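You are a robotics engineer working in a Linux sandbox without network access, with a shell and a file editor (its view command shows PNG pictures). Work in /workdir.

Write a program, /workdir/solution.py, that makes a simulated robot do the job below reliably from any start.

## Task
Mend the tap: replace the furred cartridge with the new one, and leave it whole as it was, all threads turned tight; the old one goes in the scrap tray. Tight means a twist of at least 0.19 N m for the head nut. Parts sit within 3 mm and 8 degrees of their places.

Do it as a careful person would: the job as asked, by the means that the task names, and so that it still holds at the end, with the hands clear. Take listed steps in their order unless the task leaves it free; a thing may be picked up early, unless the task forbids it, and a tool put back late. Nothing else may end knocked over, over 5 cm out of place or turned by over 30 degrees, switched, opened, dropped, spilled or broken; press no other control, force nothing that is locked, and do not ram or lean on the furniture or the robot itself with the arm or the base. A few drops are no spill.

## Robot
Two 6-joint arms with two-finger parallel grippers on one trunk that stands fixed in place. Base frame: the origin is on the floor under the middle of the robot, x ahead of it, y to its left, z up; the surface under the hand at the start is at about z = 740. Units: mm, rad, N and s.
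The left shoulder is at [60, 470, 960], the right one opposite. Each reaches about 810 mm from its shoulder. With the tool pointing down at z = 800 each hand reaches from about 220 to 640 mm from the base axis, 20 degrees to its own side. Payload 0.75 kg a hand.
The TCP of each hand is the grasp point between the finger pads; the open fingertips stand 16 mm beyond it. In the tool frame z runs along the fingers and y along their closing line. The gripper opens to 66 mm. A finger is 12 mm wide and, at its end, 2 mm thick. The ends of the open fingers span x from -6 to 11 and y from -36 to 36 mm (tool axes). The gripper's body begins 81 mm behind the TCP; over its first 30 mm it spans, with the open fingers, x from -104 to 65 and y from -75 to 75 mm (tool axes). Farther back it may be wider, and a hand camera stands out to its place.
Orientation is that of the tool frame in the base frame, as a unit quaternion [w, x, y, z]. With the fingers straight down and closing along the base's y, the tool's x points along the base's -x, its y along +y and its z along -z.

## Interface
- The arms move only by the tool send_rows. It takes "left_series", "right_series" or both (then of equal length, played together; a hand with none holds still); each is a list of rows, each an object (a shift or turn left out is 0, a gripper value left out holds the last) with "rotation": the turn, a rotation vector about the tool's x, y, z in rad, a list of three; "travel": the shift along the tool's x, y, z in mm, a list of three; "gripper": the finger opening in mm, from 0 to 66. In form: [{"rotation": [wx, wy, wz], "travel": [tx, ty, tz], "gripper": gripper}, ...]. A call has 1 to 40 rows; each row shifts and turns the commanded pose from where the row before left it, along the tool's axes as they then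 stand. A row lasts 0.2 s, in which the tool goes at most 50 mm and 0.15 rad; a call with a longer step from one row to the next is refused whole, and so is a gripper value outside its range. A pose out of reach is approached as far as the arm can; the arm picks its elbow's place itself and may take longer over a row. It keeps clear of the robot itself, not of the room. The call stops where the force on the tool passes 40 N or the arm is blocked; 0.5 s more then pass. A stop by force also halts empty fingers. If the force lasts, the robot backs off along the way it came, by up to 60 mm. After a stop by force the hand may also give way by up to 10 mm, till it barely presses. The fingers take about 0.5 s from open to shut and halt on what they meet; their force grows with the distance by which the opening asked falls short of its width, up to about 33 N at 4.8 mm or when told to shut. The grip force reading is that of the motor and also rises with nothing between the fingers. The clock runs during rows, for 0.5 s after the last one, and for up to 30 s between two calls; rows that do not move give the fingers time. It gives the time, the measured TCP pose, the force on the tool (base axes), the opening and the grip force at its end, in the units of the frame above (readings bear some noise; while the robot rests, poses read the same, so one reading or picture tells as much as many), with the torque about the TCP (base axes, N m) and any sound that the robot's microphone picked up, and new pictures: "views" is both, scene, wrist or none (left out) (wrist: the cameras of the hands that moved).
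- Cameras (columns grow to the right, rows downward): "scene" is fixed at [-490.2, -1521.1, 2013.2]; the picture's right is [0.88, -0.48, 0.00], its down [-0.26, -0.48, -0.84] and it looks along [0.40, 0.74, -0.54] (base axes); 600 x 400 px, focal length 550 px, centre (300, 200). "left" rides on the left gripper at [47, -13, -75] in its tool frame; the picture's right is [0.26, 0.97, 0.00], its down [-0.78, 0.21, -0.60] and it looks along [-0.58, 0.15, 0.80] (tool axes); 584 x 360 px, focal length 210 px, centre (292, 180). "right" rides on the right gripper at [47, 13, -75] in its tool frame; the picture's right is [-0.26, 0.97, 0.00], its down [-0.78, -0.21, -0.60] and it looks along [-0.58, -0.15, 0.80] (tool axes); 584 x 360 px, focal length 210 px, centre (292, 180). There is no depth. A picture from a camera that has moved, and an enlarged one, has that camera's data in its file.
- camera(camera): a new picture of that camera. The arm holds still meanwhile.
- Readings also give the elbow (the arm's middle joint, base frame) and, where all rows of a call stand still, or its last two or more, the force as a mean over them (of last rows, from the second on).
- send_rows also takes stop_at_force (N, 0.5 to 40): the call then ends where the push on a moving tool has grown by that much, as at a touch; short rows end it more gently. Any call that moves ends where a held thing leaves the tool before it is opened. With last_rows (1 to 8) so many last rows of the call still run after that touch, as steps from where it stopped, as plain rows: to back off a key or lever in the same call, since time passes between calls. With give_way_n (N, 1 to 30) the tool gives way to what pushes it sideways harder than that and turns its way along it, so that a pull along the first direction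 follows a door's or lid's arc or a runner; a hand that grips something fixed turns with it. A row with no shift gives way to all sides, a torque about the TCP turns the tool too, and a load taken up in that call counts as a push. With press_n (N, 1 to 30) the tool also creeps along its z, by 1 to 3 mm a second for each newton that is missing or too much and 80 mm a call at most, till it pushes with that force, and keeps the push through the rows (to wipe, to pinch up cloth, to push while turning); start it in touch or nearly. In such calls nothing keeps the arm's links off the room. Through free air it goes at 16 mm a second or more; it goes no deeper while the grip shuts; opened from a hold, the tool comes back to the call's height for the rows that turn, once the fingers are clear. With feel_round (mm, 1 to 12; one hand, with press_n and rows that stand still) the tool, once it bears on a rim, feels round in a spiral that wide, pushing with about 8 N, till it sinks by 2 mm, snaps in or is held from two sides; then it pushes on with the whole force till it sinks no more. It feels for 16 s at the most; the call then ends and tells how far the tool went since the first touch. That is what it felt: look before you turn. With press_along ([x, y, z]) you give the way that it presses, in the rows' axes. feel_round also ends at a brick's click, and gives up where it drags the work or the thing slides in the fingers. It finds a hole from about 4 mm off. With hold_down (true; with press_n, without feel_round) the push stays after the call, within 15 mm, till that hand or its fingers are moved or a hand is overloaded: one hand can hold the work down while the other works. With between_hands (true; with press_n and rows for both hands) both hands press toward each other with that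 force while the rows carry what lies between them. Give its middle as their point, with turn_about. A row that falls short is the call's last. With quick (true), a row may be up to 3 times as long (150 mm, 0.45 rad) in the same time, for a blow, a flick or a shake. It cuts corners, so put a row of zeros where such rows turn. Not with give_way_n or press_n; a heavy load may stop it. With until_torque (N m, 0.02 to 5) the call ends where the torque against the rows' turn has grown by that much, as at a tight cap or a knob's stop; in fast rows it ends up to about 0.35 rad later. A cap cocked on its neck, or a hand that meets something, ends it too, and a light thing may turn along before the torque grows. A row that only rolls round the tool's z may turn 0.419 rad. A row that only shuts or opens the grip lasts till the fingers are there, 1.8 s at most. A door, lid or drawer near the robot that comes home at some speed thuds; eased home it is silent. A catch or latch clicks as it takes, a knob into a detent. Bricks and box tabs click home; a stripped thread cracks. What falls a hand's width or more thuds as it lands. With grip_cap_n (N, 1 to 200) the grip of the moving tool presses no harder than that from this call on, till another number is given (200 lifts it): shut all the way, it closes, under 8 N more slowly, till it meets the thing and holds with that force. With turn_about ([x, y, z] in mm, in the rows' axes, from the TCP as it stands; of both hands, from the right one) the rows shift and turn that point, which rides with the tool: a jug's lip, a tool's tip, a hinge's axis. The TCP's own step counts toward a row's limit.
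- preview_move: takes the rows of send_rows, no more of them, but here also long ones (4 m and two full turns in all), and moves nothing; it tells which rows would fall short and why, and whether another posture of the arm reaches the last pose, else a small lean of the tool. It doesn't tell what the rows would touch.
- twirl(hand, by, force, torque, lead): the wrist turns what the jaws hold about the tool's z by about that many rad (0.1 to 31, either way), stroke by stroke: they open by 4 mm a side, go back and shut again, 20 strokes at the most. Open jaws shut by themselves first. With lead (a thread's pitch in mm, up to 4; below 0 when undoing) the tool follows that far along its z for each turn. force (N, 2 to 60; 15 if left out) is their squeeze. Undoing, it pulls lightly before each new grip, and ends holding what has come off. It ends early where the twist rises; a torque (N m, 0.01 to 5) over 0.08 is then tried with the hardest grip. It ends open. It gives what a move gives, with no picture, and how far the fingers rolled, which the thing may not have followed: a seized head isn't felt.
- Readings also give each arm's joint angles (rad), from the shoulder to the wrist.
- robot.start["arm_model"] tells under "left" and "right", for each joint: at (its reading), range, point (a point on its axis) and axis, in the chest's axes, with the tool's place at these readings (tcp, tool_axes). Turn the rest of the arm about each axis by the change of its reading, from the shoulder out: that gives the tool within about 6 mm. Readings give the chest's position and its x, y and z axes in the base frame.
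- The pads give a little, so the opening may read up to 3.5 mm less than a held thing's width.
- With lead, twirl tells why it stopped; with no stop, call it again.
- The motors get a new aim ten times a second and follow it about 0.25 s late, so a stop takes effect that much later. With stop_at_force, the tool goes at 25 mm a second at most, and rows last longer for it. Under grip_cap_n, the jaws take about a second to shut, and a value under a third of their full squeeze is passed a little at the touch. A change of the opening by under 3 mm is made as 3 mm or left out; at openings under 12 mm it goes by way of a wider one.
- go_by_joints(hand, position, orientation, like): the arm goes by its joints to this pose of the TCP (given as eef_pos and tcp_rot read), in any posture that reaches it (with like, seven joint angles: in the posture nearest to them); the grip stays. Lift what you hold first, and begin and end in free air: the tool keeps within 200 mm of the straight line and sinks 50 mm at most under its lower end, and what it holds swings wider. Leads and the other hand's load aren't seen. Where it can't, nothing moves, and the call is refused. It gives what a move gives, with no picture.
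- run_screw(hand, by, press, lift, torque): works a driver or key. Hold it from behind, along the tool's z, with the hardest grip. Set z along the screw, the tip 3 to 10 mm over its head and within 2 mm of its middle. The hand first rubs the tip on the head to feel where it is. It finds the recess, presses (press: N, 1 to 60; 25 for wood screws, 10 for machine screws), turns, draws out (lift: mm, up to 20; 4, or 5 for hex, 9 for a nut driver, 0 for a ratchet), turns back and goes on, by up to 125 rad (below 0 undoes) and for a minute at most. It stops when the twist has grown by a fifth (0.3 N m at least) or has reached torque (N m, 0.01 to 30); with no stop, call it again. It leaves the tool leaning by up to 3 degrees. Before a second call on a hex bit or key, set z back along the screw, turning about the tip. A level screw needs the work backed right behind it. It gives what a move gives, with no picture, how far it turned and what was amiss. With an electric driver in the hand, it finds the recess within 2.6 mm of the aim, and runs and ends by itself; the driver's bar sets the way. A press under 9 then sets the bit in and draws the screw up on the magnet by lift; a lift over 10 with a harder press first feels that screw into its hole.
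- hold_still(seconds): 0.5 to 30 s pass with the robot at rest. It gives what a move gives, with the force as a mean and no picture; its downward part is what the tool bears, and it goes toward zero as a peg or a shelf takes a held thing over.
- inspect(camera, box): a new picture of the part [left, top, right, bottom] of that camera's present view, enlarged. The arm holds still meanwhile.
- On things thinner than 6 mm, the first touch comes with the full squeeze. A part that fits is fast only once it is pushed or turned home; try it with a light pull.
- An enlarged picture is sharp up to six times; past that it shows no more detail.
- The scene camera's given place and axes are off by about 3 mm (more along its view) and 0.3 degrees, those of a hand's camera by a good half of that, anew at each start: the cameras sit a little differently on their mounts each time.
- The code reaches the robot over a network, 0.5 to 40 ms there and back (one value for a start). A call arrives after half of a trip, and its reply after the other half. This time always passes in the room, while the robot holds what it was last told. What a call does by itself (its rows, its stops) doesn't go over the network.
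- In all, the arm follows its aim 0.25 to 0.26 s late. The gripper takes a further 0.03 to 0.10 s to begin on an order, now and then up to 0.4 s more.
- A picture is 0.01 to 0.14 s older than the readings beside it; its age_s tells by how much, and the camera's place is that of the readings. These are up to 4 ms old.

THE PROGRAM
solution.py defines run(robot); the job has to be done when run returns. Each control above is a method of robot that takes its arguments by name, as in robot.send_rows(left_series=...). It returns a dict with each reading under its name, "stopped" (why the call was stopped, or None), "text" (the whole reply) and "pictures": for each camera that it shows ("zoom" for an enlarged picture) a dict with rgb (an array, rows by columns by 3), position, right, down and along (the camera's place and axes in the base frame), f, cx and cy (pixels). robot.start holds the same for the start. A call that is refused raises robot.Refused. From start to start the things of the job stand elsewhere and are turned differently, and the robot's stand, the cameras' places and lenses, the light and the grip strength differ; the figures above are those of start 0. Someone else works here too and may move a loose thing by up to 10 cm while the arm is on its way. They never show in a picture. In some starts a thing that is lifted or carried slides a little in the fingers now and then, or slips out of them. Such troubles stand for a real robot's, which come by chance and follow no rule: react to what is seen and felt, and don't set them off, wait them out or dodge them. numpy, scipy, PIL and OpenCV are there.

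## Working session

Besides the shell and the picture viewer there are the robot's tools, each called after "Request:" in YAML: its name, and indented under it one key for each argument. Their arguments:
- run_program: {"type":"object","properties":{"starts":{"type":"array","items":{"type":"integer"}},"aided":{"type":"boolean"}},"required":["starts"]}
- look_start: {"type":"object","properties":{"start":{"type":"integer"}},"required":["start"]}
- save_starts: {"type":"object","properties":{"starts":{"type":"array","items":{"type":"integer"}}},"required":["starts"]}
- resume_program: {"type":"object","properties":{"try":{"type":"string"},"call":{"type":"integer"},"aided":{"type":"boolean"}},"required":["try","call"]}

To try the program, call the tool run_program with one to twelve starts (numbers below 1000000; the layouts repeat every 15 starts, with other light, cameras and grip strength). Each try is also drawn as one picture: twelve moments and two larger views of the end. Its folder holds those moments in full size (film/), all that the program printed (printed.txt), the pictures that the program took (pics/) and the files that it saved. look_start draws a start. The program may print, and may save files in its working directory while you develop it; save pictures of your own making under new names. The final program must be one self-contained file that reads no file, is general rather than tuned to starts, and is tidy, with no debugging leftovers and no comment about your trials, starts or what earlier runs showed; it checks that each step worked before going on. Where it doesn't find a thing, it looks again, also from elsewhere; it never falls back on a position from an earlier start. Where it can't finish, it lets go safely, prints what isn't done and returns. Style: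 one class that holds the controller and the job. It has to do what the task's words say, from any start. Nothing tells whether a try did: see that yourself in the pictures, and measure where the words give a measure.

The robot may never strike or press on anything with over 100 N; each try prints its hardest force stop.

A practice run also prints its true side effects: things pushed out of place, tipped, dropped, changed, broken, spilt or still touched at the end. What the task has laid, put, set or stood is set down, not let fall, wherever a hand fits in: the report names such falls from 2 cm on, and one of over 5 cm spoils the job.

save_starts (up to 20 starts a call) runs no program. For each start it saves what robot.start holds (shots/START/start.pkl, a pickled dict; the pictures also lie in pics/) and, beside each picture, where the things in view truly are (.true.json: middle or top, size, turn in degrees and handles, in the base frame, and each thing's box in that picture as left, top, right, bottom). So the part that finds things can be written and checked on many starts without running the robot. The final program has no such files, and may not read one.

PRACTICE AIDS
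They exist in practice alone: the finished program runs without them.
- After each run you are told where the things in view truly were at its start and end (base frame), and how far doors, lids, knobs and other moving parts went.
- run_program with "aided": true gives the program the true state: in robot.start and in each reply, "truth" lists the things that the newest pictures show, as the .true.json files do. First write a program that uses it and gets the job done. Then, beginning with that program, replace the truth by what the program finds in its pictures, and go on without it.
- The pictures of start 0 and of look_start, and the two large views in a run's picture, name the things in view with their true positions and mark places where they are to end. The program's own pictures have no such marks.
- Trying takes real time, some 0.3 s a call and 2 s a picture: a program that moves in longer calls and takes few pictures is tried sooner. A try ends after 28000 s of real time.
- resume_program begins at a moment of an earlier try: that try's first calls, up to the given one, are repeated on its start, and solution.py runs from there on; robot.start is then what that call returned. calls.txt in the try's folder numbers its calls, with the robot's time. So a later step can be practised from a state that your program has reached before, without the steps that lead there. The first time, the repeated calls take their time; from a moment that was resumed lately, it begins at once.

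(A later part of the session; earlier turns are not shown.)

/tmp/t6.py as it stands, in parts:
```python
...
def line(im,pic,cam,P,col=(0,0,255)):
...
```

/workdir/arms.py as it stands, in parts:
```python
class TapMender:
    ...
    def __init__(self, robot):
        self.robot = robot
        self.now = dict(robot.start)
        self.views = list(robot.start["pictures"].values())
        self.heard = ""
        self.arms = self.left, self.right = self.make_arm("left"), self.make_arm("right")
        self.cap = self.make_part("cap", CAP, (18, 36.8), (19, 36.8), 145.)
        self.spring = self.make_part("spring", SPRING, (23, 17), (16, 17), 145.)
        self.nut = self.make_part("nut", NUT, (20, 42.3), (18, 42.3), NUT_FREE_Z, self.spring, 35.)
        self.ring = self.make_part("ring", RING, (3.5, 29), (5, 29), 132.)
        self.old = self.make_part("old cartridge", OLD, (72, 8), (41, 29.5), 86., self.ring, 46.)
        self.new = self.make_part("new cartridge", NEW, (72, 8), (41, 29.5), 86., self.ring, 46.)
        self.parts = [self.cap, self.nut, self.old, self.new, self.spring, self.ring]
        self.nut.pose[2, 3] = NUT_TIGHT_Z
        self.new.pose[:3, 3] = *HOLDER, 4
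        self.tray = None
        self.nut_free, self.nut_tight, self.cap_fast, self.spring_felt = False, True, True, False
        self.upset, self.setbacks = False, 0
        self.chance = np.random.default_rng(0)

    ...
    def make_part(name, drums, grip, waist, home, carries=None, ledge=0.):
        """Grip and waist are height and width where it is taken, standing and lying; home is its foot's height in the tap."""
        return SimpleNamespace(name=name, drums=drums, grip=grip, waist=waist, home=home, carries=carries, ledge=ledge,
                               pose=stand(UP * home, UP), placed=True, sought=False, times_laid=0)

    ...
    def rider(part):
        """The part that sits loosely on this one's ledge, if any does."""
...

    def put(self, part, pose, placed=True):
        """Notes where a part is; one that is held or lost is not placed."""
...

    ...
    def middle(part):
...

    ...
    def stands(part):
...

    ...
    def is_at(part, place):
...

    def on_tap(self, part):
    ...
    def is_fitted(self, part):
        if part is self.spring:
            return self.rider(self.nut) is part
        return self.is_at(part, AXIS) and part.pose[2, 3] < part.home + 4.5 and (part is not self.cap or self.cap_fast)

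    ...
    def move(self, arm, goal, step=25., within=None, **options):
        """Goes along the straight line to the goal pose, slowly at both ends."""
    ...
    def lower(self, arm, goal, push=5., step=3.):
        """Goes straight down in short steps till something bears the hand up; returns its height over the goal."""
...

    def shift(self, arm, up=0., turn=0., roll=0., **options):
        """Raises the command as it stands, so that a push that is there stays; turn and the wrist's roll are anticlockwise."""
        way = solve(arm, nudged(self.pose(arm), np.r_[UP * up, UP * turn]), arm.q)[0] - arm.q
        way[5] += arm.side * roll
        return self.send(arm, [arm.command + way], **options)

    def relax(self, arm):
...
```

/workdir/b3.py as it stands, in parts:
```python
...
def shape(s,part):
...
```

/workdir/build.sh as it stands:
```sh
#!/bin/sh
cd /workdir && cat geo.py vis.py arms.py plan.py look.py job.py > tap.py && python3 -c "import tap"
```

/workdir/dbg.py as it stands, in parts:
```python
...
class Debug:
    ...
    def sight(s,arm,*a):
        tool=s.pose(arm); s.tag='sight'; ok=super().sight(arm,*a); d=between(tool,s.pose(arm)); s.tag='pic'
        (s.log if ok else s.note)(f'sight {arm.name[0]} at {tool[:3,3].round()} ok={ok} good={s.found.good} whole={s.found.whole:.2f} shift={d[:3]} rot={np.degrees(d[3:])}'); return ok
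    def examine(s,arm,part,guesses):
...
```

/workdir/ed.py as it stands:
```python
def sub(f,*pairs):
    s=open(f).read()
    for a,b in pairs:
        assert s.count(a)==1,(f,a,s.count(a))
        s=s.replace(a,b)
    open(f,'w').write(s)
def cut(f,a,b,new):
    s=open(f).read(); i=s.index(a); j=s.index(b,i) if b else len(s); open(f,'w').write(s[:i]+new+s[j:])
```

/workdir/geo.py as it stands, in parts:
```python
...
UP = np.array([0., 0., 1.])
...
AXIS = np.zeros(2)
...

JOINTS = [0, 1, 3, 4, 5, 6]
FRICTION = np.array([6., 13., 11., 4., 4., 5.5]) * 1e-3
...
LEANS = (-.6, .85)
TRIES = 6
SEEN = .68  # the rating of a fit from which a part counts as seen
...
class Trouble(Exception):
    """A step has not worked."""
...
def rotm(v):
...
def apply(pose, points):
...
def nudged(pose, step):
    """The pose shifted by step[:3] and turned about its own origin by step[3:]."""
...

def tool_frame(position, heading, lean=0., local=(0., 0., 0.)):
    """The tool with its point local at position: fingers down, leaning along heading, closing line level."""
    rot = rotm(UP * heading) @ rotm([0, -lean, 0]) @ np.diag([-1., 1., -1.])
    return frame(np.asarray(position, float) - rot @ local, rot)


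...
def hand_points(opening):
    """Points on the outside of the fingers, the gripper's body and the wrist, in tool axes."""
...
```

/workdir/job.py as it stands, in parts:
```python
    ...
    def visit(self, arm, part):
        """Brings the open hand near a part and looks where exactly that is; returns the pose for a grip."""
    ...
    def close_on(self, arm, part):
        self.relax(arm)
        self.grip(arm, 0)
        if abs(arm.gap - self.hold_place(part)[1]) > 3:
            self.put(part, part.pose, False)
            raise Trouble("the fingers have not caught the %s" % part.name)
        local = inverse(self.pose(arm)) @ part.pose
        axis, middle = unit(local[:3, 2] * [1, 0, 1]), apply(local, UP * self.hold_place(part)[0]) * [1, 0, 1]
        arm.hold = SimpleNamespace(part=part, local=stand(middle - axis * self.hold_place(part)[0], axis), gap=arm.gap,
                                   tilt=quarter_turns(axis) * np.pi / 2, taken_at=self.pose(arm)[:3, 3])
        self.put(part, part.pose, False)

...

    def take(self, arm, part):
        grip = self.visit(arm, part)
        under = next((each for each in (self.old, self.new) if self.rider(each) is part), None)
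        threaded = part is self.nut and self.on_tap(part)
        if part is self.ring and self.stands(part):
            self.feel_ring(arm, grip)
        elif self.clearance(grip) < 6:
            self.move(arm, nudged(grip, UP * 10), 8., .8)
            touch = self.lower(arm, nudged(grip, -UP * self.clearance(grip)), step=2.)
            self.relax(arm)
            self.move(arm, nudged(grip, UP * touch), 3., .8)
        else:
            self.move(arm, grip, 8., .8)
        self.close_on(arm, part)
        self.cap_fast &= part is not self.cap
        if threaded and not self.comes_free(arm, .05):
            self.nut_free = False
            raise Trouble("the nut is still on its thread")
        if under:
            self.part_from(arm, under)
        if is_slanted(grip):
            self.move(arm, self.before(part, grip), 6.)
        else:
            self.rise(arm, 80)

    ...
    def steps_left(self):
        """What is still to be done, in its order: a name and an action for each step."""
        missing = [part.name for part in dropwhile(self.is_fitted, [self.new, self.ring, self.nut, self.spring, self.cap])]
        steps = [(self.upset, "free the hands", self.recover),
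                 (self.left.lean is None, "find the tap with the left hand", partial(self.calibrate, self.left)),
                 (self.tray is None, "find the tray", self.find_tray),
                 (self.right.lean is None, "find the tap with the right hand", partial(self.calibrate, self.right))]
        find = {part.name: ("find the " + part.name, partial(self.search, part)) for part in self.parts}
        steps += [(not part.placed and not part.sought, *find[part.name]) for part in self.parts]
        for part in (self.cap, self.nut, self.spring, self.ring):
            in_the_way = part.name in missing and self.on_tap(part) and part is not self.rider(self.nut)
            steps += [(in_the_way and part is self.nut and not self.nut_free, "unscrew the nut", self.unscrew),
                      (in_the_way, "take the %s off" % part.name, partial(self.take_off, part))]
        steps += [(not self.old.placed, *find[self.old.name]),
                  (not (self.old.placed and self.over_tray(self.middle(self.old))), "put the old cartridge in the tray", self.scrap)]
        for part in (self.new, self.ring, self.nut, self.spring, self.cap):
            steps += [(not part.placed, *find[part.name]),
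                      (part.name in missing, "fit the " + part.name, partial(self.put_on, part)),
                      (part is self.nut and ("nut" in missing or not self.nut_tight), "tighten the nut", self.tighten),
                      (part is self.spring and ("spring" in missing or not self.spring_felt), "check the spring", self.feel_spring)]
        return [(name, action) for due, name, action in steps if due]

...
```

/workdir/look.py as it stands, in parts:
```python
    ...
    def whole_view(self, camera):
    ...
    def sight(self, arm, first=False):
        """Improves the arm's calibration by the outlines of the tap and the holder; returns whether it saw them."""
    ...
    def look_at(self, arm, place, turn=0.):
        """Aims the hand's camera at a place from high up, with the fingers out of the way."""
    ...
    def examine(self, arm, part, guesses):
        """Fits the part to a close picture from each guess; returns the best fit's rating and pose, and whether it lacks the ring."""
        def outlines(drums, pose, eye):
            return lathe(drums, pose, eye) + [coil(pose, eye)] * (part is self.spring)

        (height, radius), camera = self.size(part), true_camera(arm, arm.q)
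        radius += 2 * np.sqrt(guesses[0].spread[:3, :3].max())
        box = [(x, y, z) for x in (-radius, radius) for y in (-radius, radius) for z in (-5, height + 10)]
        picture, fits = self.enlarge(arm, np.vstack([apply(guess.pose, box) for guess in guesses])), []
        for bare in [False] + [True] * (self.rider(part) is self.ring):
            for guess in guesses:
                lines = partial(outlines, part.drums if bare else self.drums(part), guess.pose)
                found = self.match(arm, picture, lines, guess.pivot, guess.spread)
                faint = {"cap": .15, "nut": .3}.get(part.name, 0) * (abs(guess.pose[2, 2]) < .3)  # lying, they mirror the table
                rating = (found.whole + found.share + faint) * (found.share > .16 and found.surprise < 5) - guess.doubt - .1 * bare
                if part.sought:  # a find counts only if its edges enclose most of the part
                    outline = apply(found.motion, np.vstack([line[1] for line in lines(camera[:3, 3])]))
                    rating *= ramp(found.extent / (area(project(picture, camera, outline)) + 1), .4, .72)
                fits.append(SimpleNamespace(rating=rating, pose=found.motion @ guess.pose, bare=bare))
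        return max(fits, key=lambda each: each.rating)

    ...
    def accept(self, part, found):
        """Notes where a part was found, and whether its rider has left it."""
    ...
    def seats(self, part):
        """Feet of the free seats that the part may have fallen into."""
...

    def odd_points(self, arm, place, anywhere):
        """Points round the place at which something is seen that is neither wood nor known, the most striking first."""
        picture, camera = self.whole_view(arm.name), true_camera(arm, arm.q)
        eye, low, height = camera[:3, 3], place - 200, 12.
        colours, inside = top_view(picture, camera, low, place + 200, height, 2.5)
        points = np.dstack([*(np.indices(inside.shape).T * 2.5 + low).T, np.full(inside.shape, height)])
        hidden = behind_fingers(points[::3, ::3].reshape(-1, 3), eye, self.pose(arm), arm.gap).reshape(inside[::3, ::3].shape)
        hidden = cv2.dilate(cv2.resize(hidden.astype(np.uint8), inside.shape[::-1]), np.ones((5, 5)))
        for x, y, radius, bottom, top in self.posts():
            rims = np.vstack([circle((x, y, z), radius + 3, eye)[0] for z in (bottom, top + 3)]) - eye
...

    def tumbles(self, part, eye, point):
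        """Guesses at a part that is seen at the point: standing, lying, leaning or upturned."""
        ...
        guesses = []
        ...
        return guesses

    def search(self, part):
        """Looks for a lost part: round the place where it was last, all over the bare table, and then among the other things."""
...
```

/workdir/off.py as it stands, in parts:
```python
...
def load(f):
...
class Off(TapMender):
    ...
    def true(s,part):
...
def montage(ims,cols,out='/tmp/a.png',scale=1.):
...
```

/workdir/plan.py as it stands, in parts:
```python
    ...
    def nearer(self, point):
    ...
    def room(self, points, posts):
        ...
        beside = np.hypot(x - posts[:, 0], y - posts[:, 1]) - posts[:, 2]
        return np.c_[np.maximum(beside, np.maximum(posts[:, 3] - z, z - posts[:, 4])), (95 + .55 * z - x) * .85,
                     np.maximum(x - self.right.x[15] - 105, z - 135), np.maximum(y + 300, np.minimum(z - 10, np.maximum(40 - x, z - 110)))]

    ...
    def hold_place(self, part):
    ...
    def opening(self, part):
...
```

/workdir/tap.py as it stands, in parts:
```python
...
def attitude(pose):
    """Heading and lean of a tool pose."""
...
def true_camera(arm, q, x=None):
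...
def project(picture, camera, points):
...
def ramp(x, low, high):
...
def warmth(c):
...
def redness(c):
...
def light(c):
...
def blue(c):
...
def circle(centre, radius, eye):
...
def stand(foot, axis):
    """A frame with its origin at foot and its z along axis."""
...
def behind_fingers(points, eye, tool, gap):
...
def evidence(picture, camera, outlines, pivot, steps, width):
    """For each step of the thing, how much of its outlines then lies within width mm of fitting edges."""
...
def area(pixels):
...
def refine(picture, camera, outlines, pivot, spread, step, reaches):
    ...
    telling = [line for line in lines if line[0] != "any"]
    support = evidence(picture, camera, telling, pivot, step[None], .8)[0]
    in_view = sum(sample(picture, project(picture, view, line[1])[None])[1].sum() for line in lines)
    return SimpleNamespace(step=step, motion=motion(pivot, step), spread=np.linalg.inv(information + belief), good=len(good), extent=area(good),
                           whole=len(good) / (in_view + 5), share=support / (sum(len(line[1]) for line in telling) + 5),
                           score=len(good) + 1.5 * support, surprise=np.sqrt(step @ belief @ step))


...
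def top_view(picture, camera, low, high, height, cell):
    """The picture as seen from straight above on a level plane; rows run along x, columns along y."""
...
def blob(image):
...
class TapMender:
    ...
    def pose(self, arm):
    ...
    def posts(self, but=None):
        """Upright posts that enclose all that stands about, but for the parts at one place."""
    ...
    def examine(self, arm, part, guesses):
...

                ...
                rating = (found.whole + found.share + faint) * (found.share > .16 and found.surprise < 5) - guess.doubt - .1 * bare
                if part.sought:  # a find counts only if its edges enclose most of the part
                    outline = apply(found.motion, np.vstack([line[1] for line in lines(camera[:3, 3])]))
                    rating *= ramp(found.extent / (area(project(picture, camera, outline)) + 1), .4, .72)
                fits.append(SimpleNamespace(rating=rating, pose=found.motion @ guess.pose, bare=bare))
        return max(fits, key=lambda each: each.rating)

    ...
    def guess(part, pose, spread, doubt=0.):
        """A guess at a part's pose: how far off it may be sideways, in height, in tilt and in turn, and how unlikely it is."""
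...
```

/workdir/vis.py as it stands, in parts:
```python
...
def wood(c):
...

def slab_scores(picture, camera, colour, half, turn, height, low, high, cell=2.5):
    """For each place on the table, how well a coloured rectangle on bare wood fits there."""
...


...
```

View /tmp/a.png

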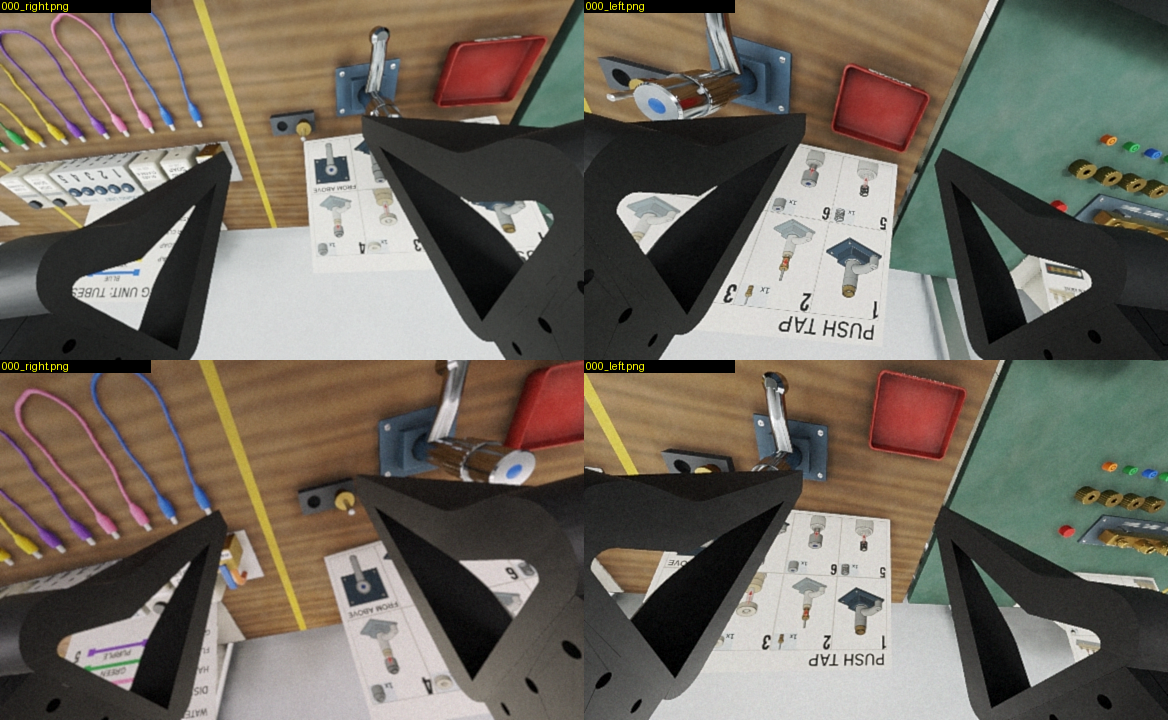

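```bash
cd /workdir && cat runs/0[23]*_start*/log.txt | grep " close " | sed -E 's/.*close ([a-z]+).*gap=([0-9.]+).*/\1 \2/' | python3 -c "
import sys,collections
d=collections.defaultdict(list)
for l in sys.stdin:
    a,b=l.split(); d[a].append(float(b))
for k,v in d.items(): print(k,sorted(collections.Counter(round(x*2)/2 for x in v).items()))
"; cat b4.py; ls runs/033_start*/shots | grep -c pic
```

```text
cap [(35.5, 1), (36.0, 8), (36.5, 23), (37.0, 17), (37.5, 18), (38.0, 5)]
nut [(41.0, 8), (41.5, 14), (42.0, 5), (42.5, 14), (43.0, 25), (43.5, 3)]
ring [(28.5, 11), (29.0, 17), (29.5, 12), (30.0, 2)]
old [(7.5, 1), (8.0, 36), (29.5, 4), (32.5, 2)]
new [(0.0, 5), (8.0, 34), (29.5, 2)]
spring [(17.0, 1), (17.5, 4), (18.0, 27)]
from off import *
PL=[(-60,-150)]*3+[(-60,0),(20,-250)]+[(-60,150)]*3
def truths(r):
    T={}
    for f in sorted(glob.glob(f'runs/{r}/shots/*survey*')):
        s=Off(load(f))
        for q in s.parts:
            if s.true(q): T[q.name]=s.true(q)
    return T
def setup(d,T,lost):
    s=Off(d)
    for q in s.parts:
        q.placed=q.name in T and q.name!=lost
        if q.name in T:
            c,t,y=T[q.name]; t,y=np.radians([t,y]); ax=np.array([np.sin(t)*np.sin(y),-np.sin(t)*np.cos(y),np.cos(t)]); h=max(x[1] for x in q.drums)
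            q.pose=stand(c-ax*h/2,ax)
    return s
if __name__=='__main__':
  ims=[]
  for r in('027_start1','027_start2','027_start4','027_start7'):
    fs=sorted(glob.glob(f'runs/{r}/shots/*survey*')); T=truths(r); D=[load(f) for f in fs]
    for lost in T:
        row=[]
        for k,d in enumerate(D):
            s=setup(d,T,lost); c=T[lost][0]; P=s.odd_points(s.arm,np.array(PL[k],float),True)
            if np.linalg.norm(c[:2]-PL[k])>170: row.append(f'  ({len(P)})'); continue
            eye=d['cam'][:3,3]; c12=eye[:2]+(c-eye)[:2]*(eye[2]-12)/(eye[2]-c[2]); e=[np.linalg.norm(p[:2]-c12) for p in P]
            hit=[i for i,x in enumerate(e) if x<40]
            row.append(f'{hit[0]}:{e[hit[0]]:2.0f}/{len(P)}' if hit else f'--/{len(P)}')
        print(r[-1],f'{lost[:3]} {T[lost][0]} {T[lost][1]:3d}',' '.join(f'{x:7s}' for x in row))
239
```

```bash
cd /workdir && cp -r tap.py old/tap_033.py && python3 - <<'E'
from ed import *
sub('vis.py',
("""    support = evidence(picture, camera, telling, pivot, step[None], .8)[0]
""","""    supports = [evidence(picture, camera, [line], pivot, step[None], .8)[0] for line in telling]
    support, unseen = sum(supports), [line[0] for line, each in zip(telling, supports) if each < .15 * len(line[1])]
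"""),
("score=len(good) + 1.5 * support, surprise","score=len(good) + 1.5 * support, unseen=unseen, surprise"))
sub('look.py',
("""                if part.sought:  # a find counts only if its edges enclose most of the part
""","""                if part.sought:  # a find counts only if its edges enclose most of the part, and an upright cap by its dot
"""),
("""                    rating *= ramp(found.extent / (area(project(picture, camera, outline)) + 1), .4, .72)
""","""                    rating *= ramp(found.extent / (area(project(picture, camera, outline)) + 1), .4, .72)
                    rating *= .5 if "dot" in found.unseen and guess.pose[2, 2] > .8 else 1
"""))
E
./build.sh && time OMP_NUM_THREADS=1 python3 b6.py "cap" | cut -c1-110
```

```text
027 1 0224 cap 0 r=1.50 az=1.0 U1.50 L0.43 A1.14 D0.69 [-0.  1.  1.]
027 1 0235 cap 0 r=1.48 az=1.0 U1.48 L0.53 A1.01 D0.76 [-0.  1.  1.]
027 1 0250 cap 0 r=1.16 az=1.0 U1.16 L0.58 A1.06 D0.91 [-1. -1.  1.]
027 2 0216 cap 0 r=1.29 az=1.0 U1.29 L0.37 A1.03 D0.73 [-0. -0.  1.]
027 2 0224 cap 0 r=1.26 az=1.0 U1.26 L0.38 A0.94 D0.81 [-0.  0.  1.]
027 2 0235 cap 0 r=0.00 az=1.0 U0.00 L0.97 A0.92 D0.00 [ 8. 12.  1.]
027 7 0218 cap 0 r=1.15 az=1.0 U1.15 L0.00 A0.96 D0.00 [-0.  0.  1.]
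027 7 0227 cap 0 r=1.20 az=1.0 U1.20 L0.29 A0.90 D0.61 [-0.  1.  1.]
027 7 0238 cap 0 r=1.59 az=1.0 U1.59 L0.36 A1.45 D0.59 [-0. -1.  1.]
029 1 0059 cap 0 r=1.47 az=1.0 U1.47 L0.46 A1.20 D0.60 [-0. -0.  1.]
031 0 0055 cap 89 r=0.95 az=0.0 U0.00 L0.85 A0.45 D0.00 [ 0.  0. -0.]
031 0 0061 cap 89 r=0.88 az=-0.1 U0.41 L0.78 A0.65 D0.41 [2. 1. 0.]
031 0 0066 cap 89 r=1.38 az=0.0 U0.00 L1.28 A0.76 D0.00 [ 1. -0. -1.]
032 3 0563 cap 0 r=1.31 az=1.0 U1.47 L0.43 A1.30 D0.75 [0. 1. 1.]
032 7 0063 cap 16 r=1.00 az=1.0 U0.86 L0.45 A1.25 D0.44 [-1. -1.  3.]
032 7 0069 cap 16 r=0.84 az=1.0 U0.84 L0.46 A1.09 D0.00 [-1. -3.  3.]
033 1 0054 cap FALSE r=0.57 az=0.0 U0.00 L0.47 A0.54 D0.00 False
033 1 0060 cap FALSE r=0.70 az=-0.0 U0.43 L0.60 A0.74 D0.00 False
033 1 0063 cap FALSE r=0.79 az=0.1 U0.00 L0.69 A0.00 D0.00 False
033 1 0069 cap FALSE r=0.59 az=0.0 U0.00 L0.49 A0.52 D0.00 False
033 1 0070 cap FALSE r=0.83 az=0.1 U0.00 L0.73 A0.44 D0.00 False
033 1 0071 cap FALSE r=0.62 az=-0.1 U0.00 L0.52 A0.46 D0.00 False
033 1 0671 cap FALSE r=0.56 az=0.0 U0.00 L0.46 A0.00 D0.00 False
033 1 0676 cap FALSE r=0.58 az=0.0 U0.00 L0.48 A0.67 D0.00 False
033 1 0678 cap FALSE r=0.95 az=-0.0 U0.00 L0.85 A0.80 D0.00 False
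033 1 0680 cap FALSE r=0.96 az=-0.0 U0.00 L0.86 A0.57 D0.00 False
033 1 0695 cap FALSE r=0.53 az=-0.0 U0.00 L0.43 A0.50 D0.00 False
033 1 0703 cap FALSE r=0.60 az=0.0 U0.00 L0.50 A0.57 D0.00 False
033 1 0704 cap FALSE r=0.76 az=0.0 U0.00 L0.68 A0.00 D0.00 False
033 1 0706 cap FALSE r=0.53 az=0.1 U0.00 L0.69 A0.42 D0.00 False
033 1 0712 cap FALSE r=0.76 az=0.1 U0.00 L0.66 A0.54 D0.00 False
033 1 0713 cap FALSE r=0.67 az=0.0 U0.00 L0.57 A0.00 D0.00 False
033 1 0714 cap FALSE r=0.61 az=0.0 U0.00 L0.75 A0.84 D0.00 False
033 1 0715 cap FALSE r=0.51 az=-0.0 U0.00 L0.41 A0.00 D0.00 False
033 1 0732 cap FALSE r=0.59 az=0.1 U0.00 L0.49 A0.00 D0.00 False
033 1 0733 cap FALSE r=0.58 az=0.1 U0.00 L0.48 A0.43 D0.00 False
033 1 0740 cap FALSE r=0.66 az=-0.0 U0.00 L0.56 A0.00 D0.00 False
033 1 0745 cap FALSE r=0.57 az=-0.0 U0.00 L0.67 A0.77 D0.00 False
033 1 0747 cap FALSE r=0.70 az=-0.0 U0.00 L0.72 A0.49 D0.00 False
033 1 0748 cap FALSE r=0.54 az=-0.0 U0.00 L0.50 A0.38 D0.00 False
033 1 0769 cap FALSE r=0.75 az=0.0 U0.00 L0.65 A0.55 D0.00 False
033 1 0770 cap FALSE r=0.51 az=0.1 U0.00 L0.41 A0.00 D0.00 False
033 1 0771 cap FALSE r=0.68 az=0.1 U0.00 L0.58 A0.49 D0.00 False
033 1 0776 cap FALSE r=0.83 az=0.0 U0.00 L0.73 A0.55 D0.00 False
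033 1 0778 cap FALSE r=0.62 az=0.0 U0.00 L0.53 A0.47 D0.00 False
033 1 0780 cap FALSE r=0.52 az=-0.0 U0.00 L0.51 A0.00 D0.00 False
033 1 0785 cap FALSE r=0.63 az=-0.0 U0.46 L0.53 A0.67 D0.00 False
033 1 0786 cap FALSE r=0.61 az=0.0 U0.00 L0.51 A0.00 D0.00 False
033 1 0788 cap FALSE r=0.55 az=0.1 U0.00 L0.45 A0.00 D0.00 False
033 1 0804 cap FALSE r=0.77 az=-0.0 U0.00 L0.67 A0.59 D0.00 False
033 1 0805 cap FALSE r=0.51 az=0.1 U0.00 L0.41 A0.00 D0.00 False
033 1 0806 cap FALSE r=0.67 az=0.0 U0.00 L0.57 A0.46 D0.00 False
033 1 0807 cap FALSE r=0.87 az=-0.0 U0.00 L0.77 A0.00 D0.00 False
033 1 0808 cap FALSE r=0.71 az=0.1 U0.00 L0.93 A0.74 D0.00 False
033 1 0813 cap FALSE r=0.63 az=0.0 U0.00 L0.53 A0.54 D0.48 False
033 1 0815 cap FALSE r=0.87 az=0.1 U0.00 L0.77 A0.42 D0.00 False
033 1 0820 cap FALSE r=0.55 az=0.0 U0.00 L0.45 A0.64 D0.00 False
033 1 0822 cap FALSE r=0.61 az=0.1 U0.00 L0.51 A0.44 D0.00 False
033 6 0061 cap 90 r=1.27 az=0.0 U0.00 L1.17 A1.13 D0.00 [1. 0. 0.]
033 6 0985 cap 180 r=0.89 az=-1.0 U1.03 L0.37 A0.89 D0.99 [ 0.  0. -0.]
033 6 0991 cap 180 r=0.88 az=-1.0 U1.04 L0.39 A0.99 D0.98 [-1. -1.  1.]
real	2m50.285s
user	5m20.815s
sys	0m13.817s
```

```bash
cd /workdir && python3 - <<'E'
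from ed import *
cut('look.py','    def odd_points(','    def tumbles(','''    def odd_points(self, arm, place):
        """Points round the place at which something is seen that is neither the bench nor known, each with how striking it is."""
        picture, camera = self.whole_view(arm.name), true_camera(arm, arm.q)
        eye, low, height = camera[:3, 3], place - 200, 12.
        colours, inside = top_view(picture, camera, low, place + 200, height, 2.5)
        points = np.dstack([*(np.indices(inside.shape).T * 2.5 + low).T, np.full(inside.shape, height)])
        hidden = behind_fingers(points[::3, ::3].reshape(-1, 3), eye, self.pose(arm), arm.gap).reshape(inside[::3, ::3].shape)
        hidden = cv2.dilate(cv2.resize(hidden.astype(np.uint8), inside.shape[::-1]), np.ones((5, 5)))
        for x, y, radius, bottom, top in self.posts():
            rims = np.vstack([circle((x, y, z), radius + 3, eye)[0] for z in (bottom, top + 3)]) - eye
            corners = (eye[:2] + rims[:, :2] * (height - eye[2]) / rims[:, 2:] - low) / 2.5
            cv2.fillConvexPoly(hidden, cv2.convexHull(corners[:, ::-1].astype(np.int32)), 1)
        x, y = (eye[:2] + (points - eye)[..., :2] * eye[2] / (eye[2] - height)).transpose(2, 0, 1)
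        clear = inside & (hidden == 0) & (np.hypot(np.abs(x) - 38, np.abs(y) - 48) > 11) & (x > -232) & ((x < 88) | (y < -190) & (x < 180))
        odd = np.zeros(inside.shape)
        for bench, sign in ((clear & (y < 262), 1), (clear & (y > 300), -1)):  # the wooden bench and the green one beside it
            if bench.any():
                bare = np.median(colours[bench], 0)
                paler, yellower = redness(bare) - redness(colours), warmth(colours) - redness(colours) - warmth(bare) + redness(bare)
                odd += bench * np.maximum(ramp(sign * paler, .07, .14), ramp(yellower, .15, .3) * (paler > -.05))
                odd *= (np.abs(x) > 57) | (np.abs(y) > 67) | (light(colours) > .8 * light(bare)) & (blue(colours) < .5)
        vivid = ramp(np.ptp(colours, axis=-1) / (colours.max(-1) + 1), .5, .65)
        score = blob(odd * np.where(np.abs(y) < 262, 1, .8 * (1 - vivid)))
        tops = np.argwhere((score == cv2.dilate(score, np.ones((21, 21)))) & (score > .1))
        return [(score[i, j], points[i, j]) for i, j in tops]

''')
E
./build.sh
cat > b7.py <<'E'
from off import *
from multiprocessing import Pool
def job(f):
    d=load(f)
    if d['pic']['f']>260 or d['origin'] is None or d['hold']: return
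    s=Off(d); lost=[q for q in s.parts if not q.placed]
    if not lost: return
    h=attitude(d['tool'])[0]; place=d['tool'][:2,3]+70*np.array([np.cos(h),np.sin(h)])
    P=[p for _,p in sorted(s.odd_points(s.arm,place),key=lambda e:-e[0])]; eye=d['cam'][:3,3]; out=[]
    for q in lost:
        t=s.true(q)
        if t and np.linalg.norm(t[0][:2]-place)<180 and t[0][2]<60:
            c=t[0]; c12=eye[:2]+(c-eye)[:2]*(eye[2]-12)/(eye[2]-c[2]); hit=[i for i,p in enumerate(P) if np.linalg.norm(p[:2]-c12)<35]
            out.append((f[5:8]+'_'+f.split('/')[1][9:],q.name[:3],tuple(np.round(c[:2]/20).astype(int)*20),f"{hit[0] if hit else '-'}/{len(P)}"))
    im=d['pic']['rgb'][:,:,::-1].copy()
    for k,p in enumerate(P):
        u=project(d['pic'],d['cam'],p).astype(int); cv2.putText(im,str(k),tuple(map(int,u)),0,.5,(0,0,255),2)
    return out,place,im
if __name__=='__main__':
    R=[r for r in Pool(2).map(job,sorted(glob.glob('runs/03*_start*/shots/*_pic.pkl')),4) if r]
    D={}
    for out,_,_ in R:
        for a,b,c,e in out: D.setdefault((a,b,c),[]).append(e)
    for k,v in D.items(): print(k[0],k[1],list(map(int,k[2])),' '.join(v[:14]))
    far=[im for out,p,im in R if p[1]<-230]; left=[im for out,p,im in R if p[1]>200]
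    montage(far[::max(1,len(far)//3)][:3]+left[:1],2)
E
OMP_NUM_THREADS=1 python3 b7.py
```

```text
031_0 cap [-140, -200] 0/8 0/1 0/7
031_1 nut [-140, -180] 0/6 0/6 0/8 0/6 0/3
031_1 spr [-200, -220] 1/6 1/6 1/8 1/6 1/3
031_2 new [-120, -80] 0/7 0/2 0/7
031_2 rin [-120, -100] 0/7 0/2 0/7
031_4 old [-100, 100] 0/14 0/9
032_1 nut [-120, -160] 0/6 0/5
032_1 spr [-80, -100] 1/6 3/5 0/6
032_3 rin [-20, -100] 0/1
032_3 nut [-120, -120] 0/5
032_3 spr [-120, -120] 0/5
032_3 cap [-40, -140] 0/9
032_7 cap [-60, -60] 0/3 0/2
033_10 new [20, -100] 1/2 0/4
033_10 rin [100, -80] -/2 -/4 -/2 -/4 -/5 -/4
033_10 nut [-80, -140] 0/3 1/4
033_10 spr [-80, -140] 0/3 1/4
033_5 old [-40, 120] 0/6 0/8
033_5 old [140, 340] -/3 -/5 -/6 -/4 -/6 -/5 -/7 -/3 -/5 -/4 -/3 -/4 -/7 -/3
033_6 cap [-120, -100] 0/6
033_6 rin [140, 100] -/3 -/2
033_6 rin [120, 100] -/1 -/1 -/1
033_6 cap [-80, -200] 0/8 0/8
033_8 spr [60, -340] 3/8 4/15 3/9 2/8 2/14 2/10 4/10 2/12 2/7 3/12 5/8 3/9 3/12 2/8
033_8 new [80, -120] -/5 5/7 -/5 -/3 4/6 -/4 4/5 8/9 -/4
033_8 rin [100, -120] -/5 5/7 -/5 -/3 4/6 -/4 -/5 -/9 -/4 -/3 2/4 -/5 -/5 -/8
```

View /tmp/a.png

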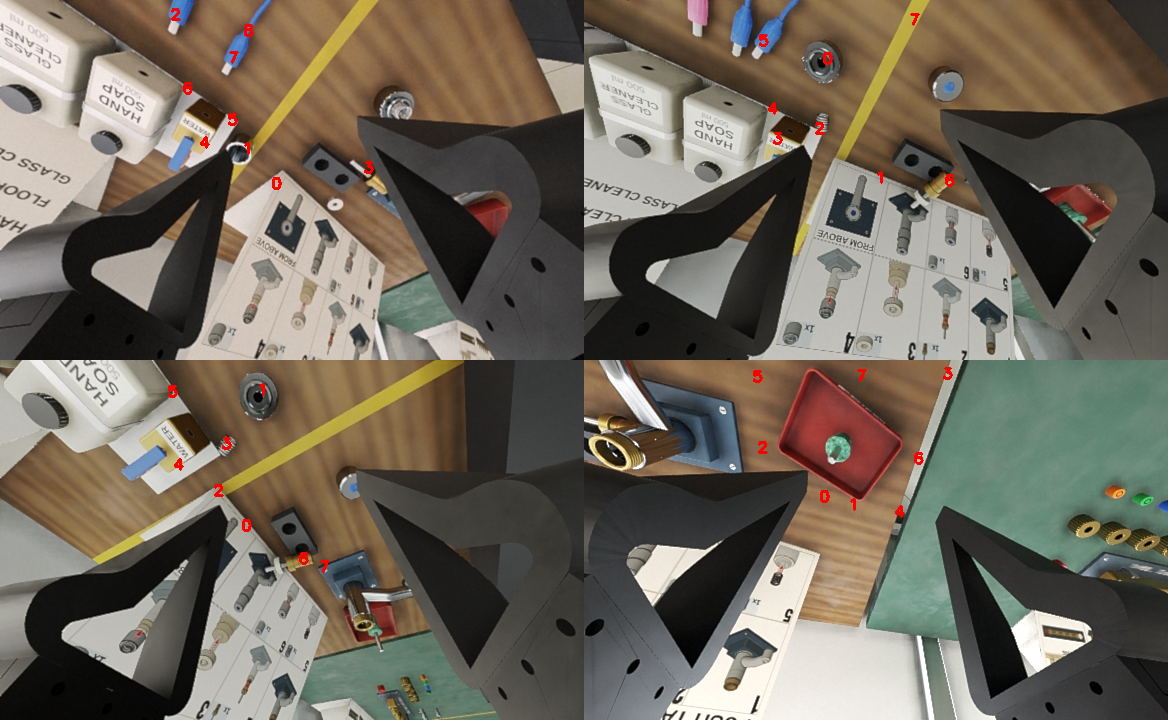

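```bash
cd /workdir && python3 - <<'E'
import json
for k in (0,1,2,7,9):
    t=json.load(open(f'shots/{k}/pics/000_scene.true.json'))
    t=t if isinstance(t,list) else t.get('things',t)
    if k==0: print([x['name'] for x in t])
    cap=[x for x in t if x['name']=='push cap'][0]['centre']
    for x in t:
        if any(w in x['name'] for w in('leaf','sheet','instr','tray')): print(k,x['name'],[round(a-b) for a,b in zip(x['centre'],cap[:2]+[740])],x.get('size'),x.get('yaw'),x.get('tilt'))
E
```

```text
['new cartridge', 'head nut', 'push cap', 'scrap', 'scrap tray', 'leaflet']
0 scrap tray [-3, 211, 15] [140.0, 110.0, 30.0] -94.0 0
0 leaflet [195, 71, 133] [420.0, 193.0, 265.0] -88.0 0
1 scrap tray [-45, 174, 15] [140.0, 110.0, 30.0] -57.0 0
1 leaflet [244, 30, 133] [420.0, 193.0, 265.0] -84.0 0
2 scrap tray [-38, 199, 15] [140.0, 110.0, 30.0] -87.0 0
2 leaflet [228, 79, 133] [420.0, 193.0, 265.0] -86.0 0
7 scrap tray [-1, 219, 15] [140.0, 110.0, 30.0] -94.0 0
9 scrap tray [-84, 202, 15] [140.0, 110.0, 30.0] -90.0 0
9 leaflet [221, -3, 133] [420.0, 193.0, 265.0] -90.0 0
```

```bash
cd /workdir && cat > _t.py <<'E'
from off import *
ims=[]
fs=sorted(glob.glob('runs/033_start10/shots/*_pic.pkl'))[::9]+sorted(glob.glob('runs/033_start5/shots/*_pic.pkl'))[::7]+sorted(glob.glob('runs/031_start4/shots/*_pic.pkl'))
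acc=[]
for f in fs:
    d=load(f)
    if d['pic']['f']>260: continue
    c,i=top_view(d['pic'],d['cam'],np.array([-260.,-520]),np.array([300.,520]),0.,1.)
    c=c.astype(float); c[(~i)|(c.max(-1)<62)]=np.nan; acc.append(c)
import warnings; warnings.simplefilter('ignore')
M=np.nan_to_num(np.nanmedian(acc,0))[::-1,::-1,::-1].astype(np.uint8).copy()
for x in range(-200,300,100): cv2.line(M,(0,300-x),(12,300-x),(255,255,255)); cv2.putText(M,str(x),(14,304-x),0,.4,(255,255,255))
for y in range(-500,501,100): cv2.line(M,(520-y,0),(520-y,12),(0,0,255)); cv2.putText(M,str(y),(505-y,24),0,.4,(0,0,255))
cv2.imwrite('/tmp/a.png',M); print(len(acc))
E
python3 _t.py
```

```text
16
```

View /tmp/a.png

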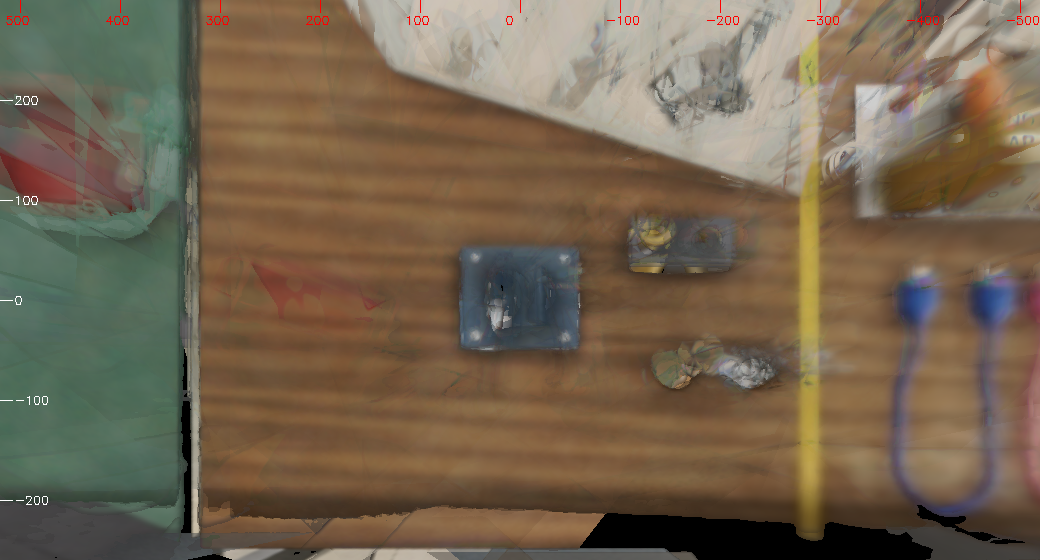

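```bash
cd /workdir && python3 - <<'E'
from ed import *
cut('look.py','        clear = inside & (hidden == 0) & (np.hypot','    def tumbles(','''        clear = inside & (hidden == 0) & (np.hypot(np.abs(x) - 38, np.abs(y) - 48) > 11) & (x > -232) & (x < 230)
        bare = np.median(colours[clear & (wood(colours) > .5)], 0)
        paler, yellower = redness(bare) - redness(colours), warmth(colours) - redness(colours) - warmth(bare) + redness(bare)
        odd = np.maximum(ramp(paler, .07, .14), ramp(yellower, .15, .3) * (paler > -.05))
        odd *= clear & ~large_areas((odd > .5) | ~clear)
        odd *= (np.abs(x) > 57) | (np.abs(y) > 67) | (light(colours) > .8 * light(bare)) & (blue(colours) < .5)
        vivid = ramp(np.ptp(colours, axis=-1) / (colours.max(-1) + 1), .5, .65)
        score = blob(odd * np.where(np.abs(y) < 262, 1, .7 * (1 - vivid)))
        tops = np.argwhere((score == cv2.dilate(score, np.ones((21, 21)))) & (score > .1))
        return [(score[i, j], points[i, j]) for i, j in tops]

''')
sub('vis.py',("def slab_scores(",'''def large_areas(mask):
    """Those parts of a mask that are too wide to be a part of the tap."""
    solid = cv2.morphologyEx(mask.astype(np.uint8), cv2.MORPH_CLOSE, np.ones((3, 3)))
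    return cv2.dilate(cv2.morphologyEx(solid, cv2.MORPH_OPEN, cv2.getStructuringElement(cv2.MORPH_ELLIPSE, (33, 33))), np.ones((3, 3))) > 0


def slab_scores('''))
E
./build.sh; OMP_NUM_THREADS=1 python3 b7.py
```

```text
031_0 cap [-140, -200] 0/7 0/1 0/6
031_1 nut [-140, -180] 0/6 0/2 0/7 0/4 0/2
031_1 spr [-200, -220] 1/6 1/2 1/7 1/4 1/2
031_2 new [-120, -80] 0/2 0/2 0/2
031_2 rin [-120, -100] 0/2 0/2 0/2
031_4 old [-100, 100] 2/11 0/9
032_1 nut [-120, -160] 0/6 0/3
032_1 spr [-80, -100] 1/6 1/3 0/5
032_3 rin [-20, -100] 0/3
032_3 nut [-120, -120] 0/1
032_3 spr [-120, -120] 0/1
032_3 cap [-40, -140] 1/12
032_7 cap [-60, -60] 0/3 0/1
033_10 new [20, -100] 1/4 1/5
033_10 rin [100, -80] 0/4 0/5 0/4 0/5 0/6 0/6
033_10 nut [-80, -140] 0/4 0/4
033_10 spr [-80, -140] 0/4 0/4
033_5 old [-40, 120] 1/5 1/7
033_5 old [140, 340] 0/4 0/2 -/2 -/1 0/6 -/2 0/2 0/3 0/1 1/3 0/3 0/3 -/2 -/1
033_6 cap [-120, -100] 0/6
033_6 rin [140, 100] 0/2 0/4
033_6 rin [120, 100] 0/3 0/3 0/4
033_6 cap [-80, -200] 0/8 0/8
033_8 spr [60, -340] 1/5 2/11 1/6 1/6 2/13 1/7 1/5 2/10 1/6 1/10 2/6 1/6 2/11 1/6
033_8 new [80, -120] 1/4 1/3 0/4 1/2 1/3 0/3 1/3 2/6 2/4
033_8 rin [100, -120] 1/4 1/3 0/4 1/2 1/3 0/3 1/3 2/6 -/4 1/3 1/3 0/3 1/3 2/6
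```

```bash
cd /workdir && python3 - <<'E'
from ed import *
cut('look.py','    def search(self, part):',None,'''    def scan(self, part, place, turn, dull):
        """Fits a lost part to its seats and to the oddest points round a place; those that were dull before count less."""
        arm = self.nearer(place)
        self.look_at(arm, place, turn)
        self.sight(arm)
        eye, posts = true_camera(arm, arm.q)[:3, 3], self.posts()
        fits = [self.examine(arm, part, [self.guess(part, stand(foot, UP), (1.5, 3, .02, .01)),
                                         self.guess(part, stand(foot + 10 * UP, UP), (4, 8, .15, .01), .25)])
                for foot in self.seats(part) if np.linalg.norm(foot[:2] - place) < 110]
        for _, point in sorted(self.odd_points(arm, place), key=lambda odd: -odd[0] * .5 ** count_near(dull, odd[1], 20))[:4]:
            found = self.examine(arm, part, self.tumbles(part, eye, point))
            in_the_open = self.room(np.linspace(found.middle, eye, 80), posts)[:, :len(posts)].min() > -2
            fits.append(found) if in_the_open and found.rating > SEEN - .12 else dull.append(point)
        return [found for found in fits if found.rating > SEEN - .12]

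    def search(self, part):
        """Looks for a lost part, first round the place where it was last; a doubtful find is looked at from another side."""
        def credit(found):
            agreeing = [other.rating for view in seen if all(each is not found for each in view) for other in view
                        if np.linalg.norm(other.middle - found.middle) < 8 and abs(other.pose[:3, 2] @ found.pose[:3, 2]) > .85]
            return found.rating + .5 * max(agreeing, default=0) - .3 * count_near(part.finds, found.middle, 20)

        last, aside = np.clip(self.middle(part)[:2], [-150, -400], [80, 260]), self.chance.uniform(-.4, .4)
        places = sorted(LOOKOUTS, key=lambda place: np.linalg.norm(place - last))
        views = [(last, turn) for turn in (0, .9, -.9)] + [(place, turn) for turn in (.4, -.6) for place in places]
        part.sought, seen, dull = True, [], []
        while views:
            place, turn = views.pop(0)
            seen.append(self.scan(part, place, turn + aside, dull))
            fits = sum(seen, [])
            best = max(fits, key=credit, default=None)
            if best and credit(best) > SEEN + (.4 if views else .08):
                part.sought = False
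                part.finds.append(best.middle)
                return self.accept(part, best)
            views[:0] = [(found.middle[:2], turn - np.copysign(.9, turn - .1)) for found in seen[-1]
                         if credit(found) > SEEN and count_near([each.middle for each in fits], found.middle, 25) < 3][:1]
        raise Trouble("the %s is not to be seen" % part.name)

''')
sub('look.py',("""                fits.append(SimpleNamespace(rating=rating, pose=found.motion @ guess.pose, bare=bare))
""","""                pose = found.motion @ guess.pose
                fits.append(SimpleNamespace(rating=rating, pose=pose, middle=apply(pose, UP * part.waist[0]), bare=bare))
"""))
sub('geo.py',("JOINTS = [","""LOOKOUTS = np.array([(-50, -150), (-50, 0), (-50, 150), (10, -270), (0, 260), (-150, -70), (-150, 90), (-130, -290), (-20, -410),
                     (100, -90), (100, 100)], float)

JOINTS = ["""),
("def tool_frame(","""def count_near(points, point, radius):
    return sum(np.linalg.norm(each[:2] - point[:2]) < radius for each in points)


def tool_frame("""),("TRIES = 6","TRIES = 8"))
sub('arms.py',("placed=True, sought=False, times_laid=0)","placed=True, sought=False, finds=[], times_laid=0)"),
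("""        return self.is_at(part, AXIS) and part.pose""","""        if part is self.new and part.finds:  # the tap's brass rim looks like it, so a find there has to be gripped first
            return False
        return self.is_at(part, AXIS) and part.pose"""),
("def shift(self, arm, up=0., turn=0., roll=0., **options):","def shift(self, arm, up=0., turn=0., roll=0., aside=0., **options):"),
("np.r_[UP * up, UP * turn]","np.r_[UP * up + aside, UP * turn]"),
('SPRING, (23, 17), (16, 17)','SPRING, (23, 17.6), (16, 17.6)'))
sub('plan.py',("""        return np.c_[np.maximum(beside, np.maximum(posts[:, 3] - z, z - posts[:, 4])), (95 + .55 * z - x) * .85,
""","""        leaflet = max(95, *(self.middle(part)[0] + 20 for part in self.parts if part.placed), 95)
        return np.c_[np.maximum(beside, np.maximum(posts[:, 3] - z, z - posts[:, 4])), (leaflet + .55 * z - x) * .85,
"""))
sub('plan.py',("leaflet = max(95, *(self.middle(part)[0] + 20 for part in self.parts if part.placed), 95)","leaflet = max([95] + [self.middle(part)[0] + 20 for part in self.parts if part.placed])"))
sub('job.py',("        if abs(arm.gap - self.hold_place(part)[1]) > 3:\n","        if not -3 < arm.gap - self.hold_place(part)[1] < 2.2:\n"),
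("""        self.put(part, part.pose, False)

    def rise(""","""        self.put(part, part.pose, False)
        part.finds.clear()

    def rise("""),
("""    def take(self, arm, part):
        grip = self.visit(arm, part)
""",'''    def drag_clear(self, arm, part, grip):
        """If the fingers have no room beside a lying part, they are set astride its top and drag it into the open."""
        def room(way):
            return min(self.room(hand + way, posts)[:, :-1].min(), 15)

        point, width = self.middle(part), part.waist[1]
        posts, hand = self.posts(point), apply(grip, np.vstack([hand_points(round(width)), hand_points(round(self.opening(part)))]))
        way = max((rotm(UP * turn) @ [50, 0, 0] for turn in np.arange(16) * np.pi / 8), key=lambda each: room(each) + room(each / 3))
        if room(0) < min(1.5, room(way) - 5):
            over = nudged(grip, UP * (point[2] + width / 2 - hand[:, 2].min()))
            self.grip(arm, .6 * width)
            self.move(arm, nudged(over, UP * 8), 8., 1.)
            self.lower(arm, over, step=2.)
            for _ in range(5):
                self.shift(arm, aside=way / 5)
            self.put(part, nudged(part.pose, .8 * way), False)
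            self.relax(arm)
            self.rise(arm, 30)
            raise Trouble("the %s lay too close to other things" % part.name)

    def take(self, arm, part):
        grip = self.visit(arm, part)
        if not self.stands(part):
            self.drag_clear(arm, part, grip)
'''),
("self.on_tap(part) and part is not self.rider(self.nut)","self.on_tap(part) and part not in (self.rider(self.nut), self.rider(self.new))"))
E
./build.sh; grep -n "part not in" job.py; cat stage.json; cat runs/033_start5/printed.txt | cut -c1-150 | head -12
```

```text
344:            in_the_way = part.name in missing and self.on_tap(part) and part not in (self.rider(self.nut), self.rider(self.new))
{"5": {"eef": [315.0, -160.8, 1076.2], "tap": [396, -40], "plan": {"nut1": 75, "old1": 85}}, "6": {"eef": [313.6, -163.4, 1094.6], "tap": [446, -40], "plan": {"cap1": [-170, -170, 60, -1.25], "flip": "cap", "rin1": 70}}, "8": {"eef": [279.2, -218.4, 1140.2], "tap": [396, -90], "plan": {"nut1": 115, "new1": 110}}, "10": {"eef": [380.5, -261.4, 1069.1], "tap": [446, -90], "plan": {"cap1": 85, "nut2": 235, "new1": 290}}}#145 STAGED drop nut from [ -2.  -3. 200.]
#147 staged | take_off>fetch>take>rise>move
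#158 FOUND nut [ -1.  -2. 141.] [ 0. -0. 10.] (array([  0.,   0., 139.]), 0)
#271 STAGED drop old from [ -5.  24. 146.]
#273 staged | scrap>bring>travel>move
#296 FOUND old [-39. 124.  17.] [-9.  4.  1.] (array([-40., 125.,  17.]), 84)
#324 tray True [ -2.5 310. ] err [31.5 26. ] 9.5
#328 tray True [-20. 405.] err [36. 30.] -78.5
#332 tray True [127.5 362.5] err [ 73.5 -76.5] -14.0
#332 tray is not where it was | scrap
#381 tray True [142.5 347.5] err [147.5  42.5] 44.0
#387 tray True [142.5 347.5] err [148.5  42.5] 44.0
```

```bash
cd /workdir && python3 - <<'E'
from ed import *
sub('job.py',("""            in_the_way = part.name in missing and self.on_tap(part) and part not in (self.rider(self.nut), self.rider(self.new))
""","""            rides = part is self.rider(self.nut) or part is self.rider(self.new)
            in_the_way = part.name in missing and self.on_tap(part) and not rides
"""))
sub('look.py',("""            fits.append(found) if in_the_open and found.rating > SEEN - .12 else dull.append(point)
""","""            if in_the_open and found.rating > SEEN - .12:
                fits.append(found)
            else:
                dull.append(point)
"""))
sub('dbg.py',("        (s.log if ok else s.note)(f'sight","        (s.log if ok or any(p.sought for p in s.parts) else s.note)(f'sight"))
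E
./build.sh; cp sol_stage.py solution.py
```

```text
(no output)
```

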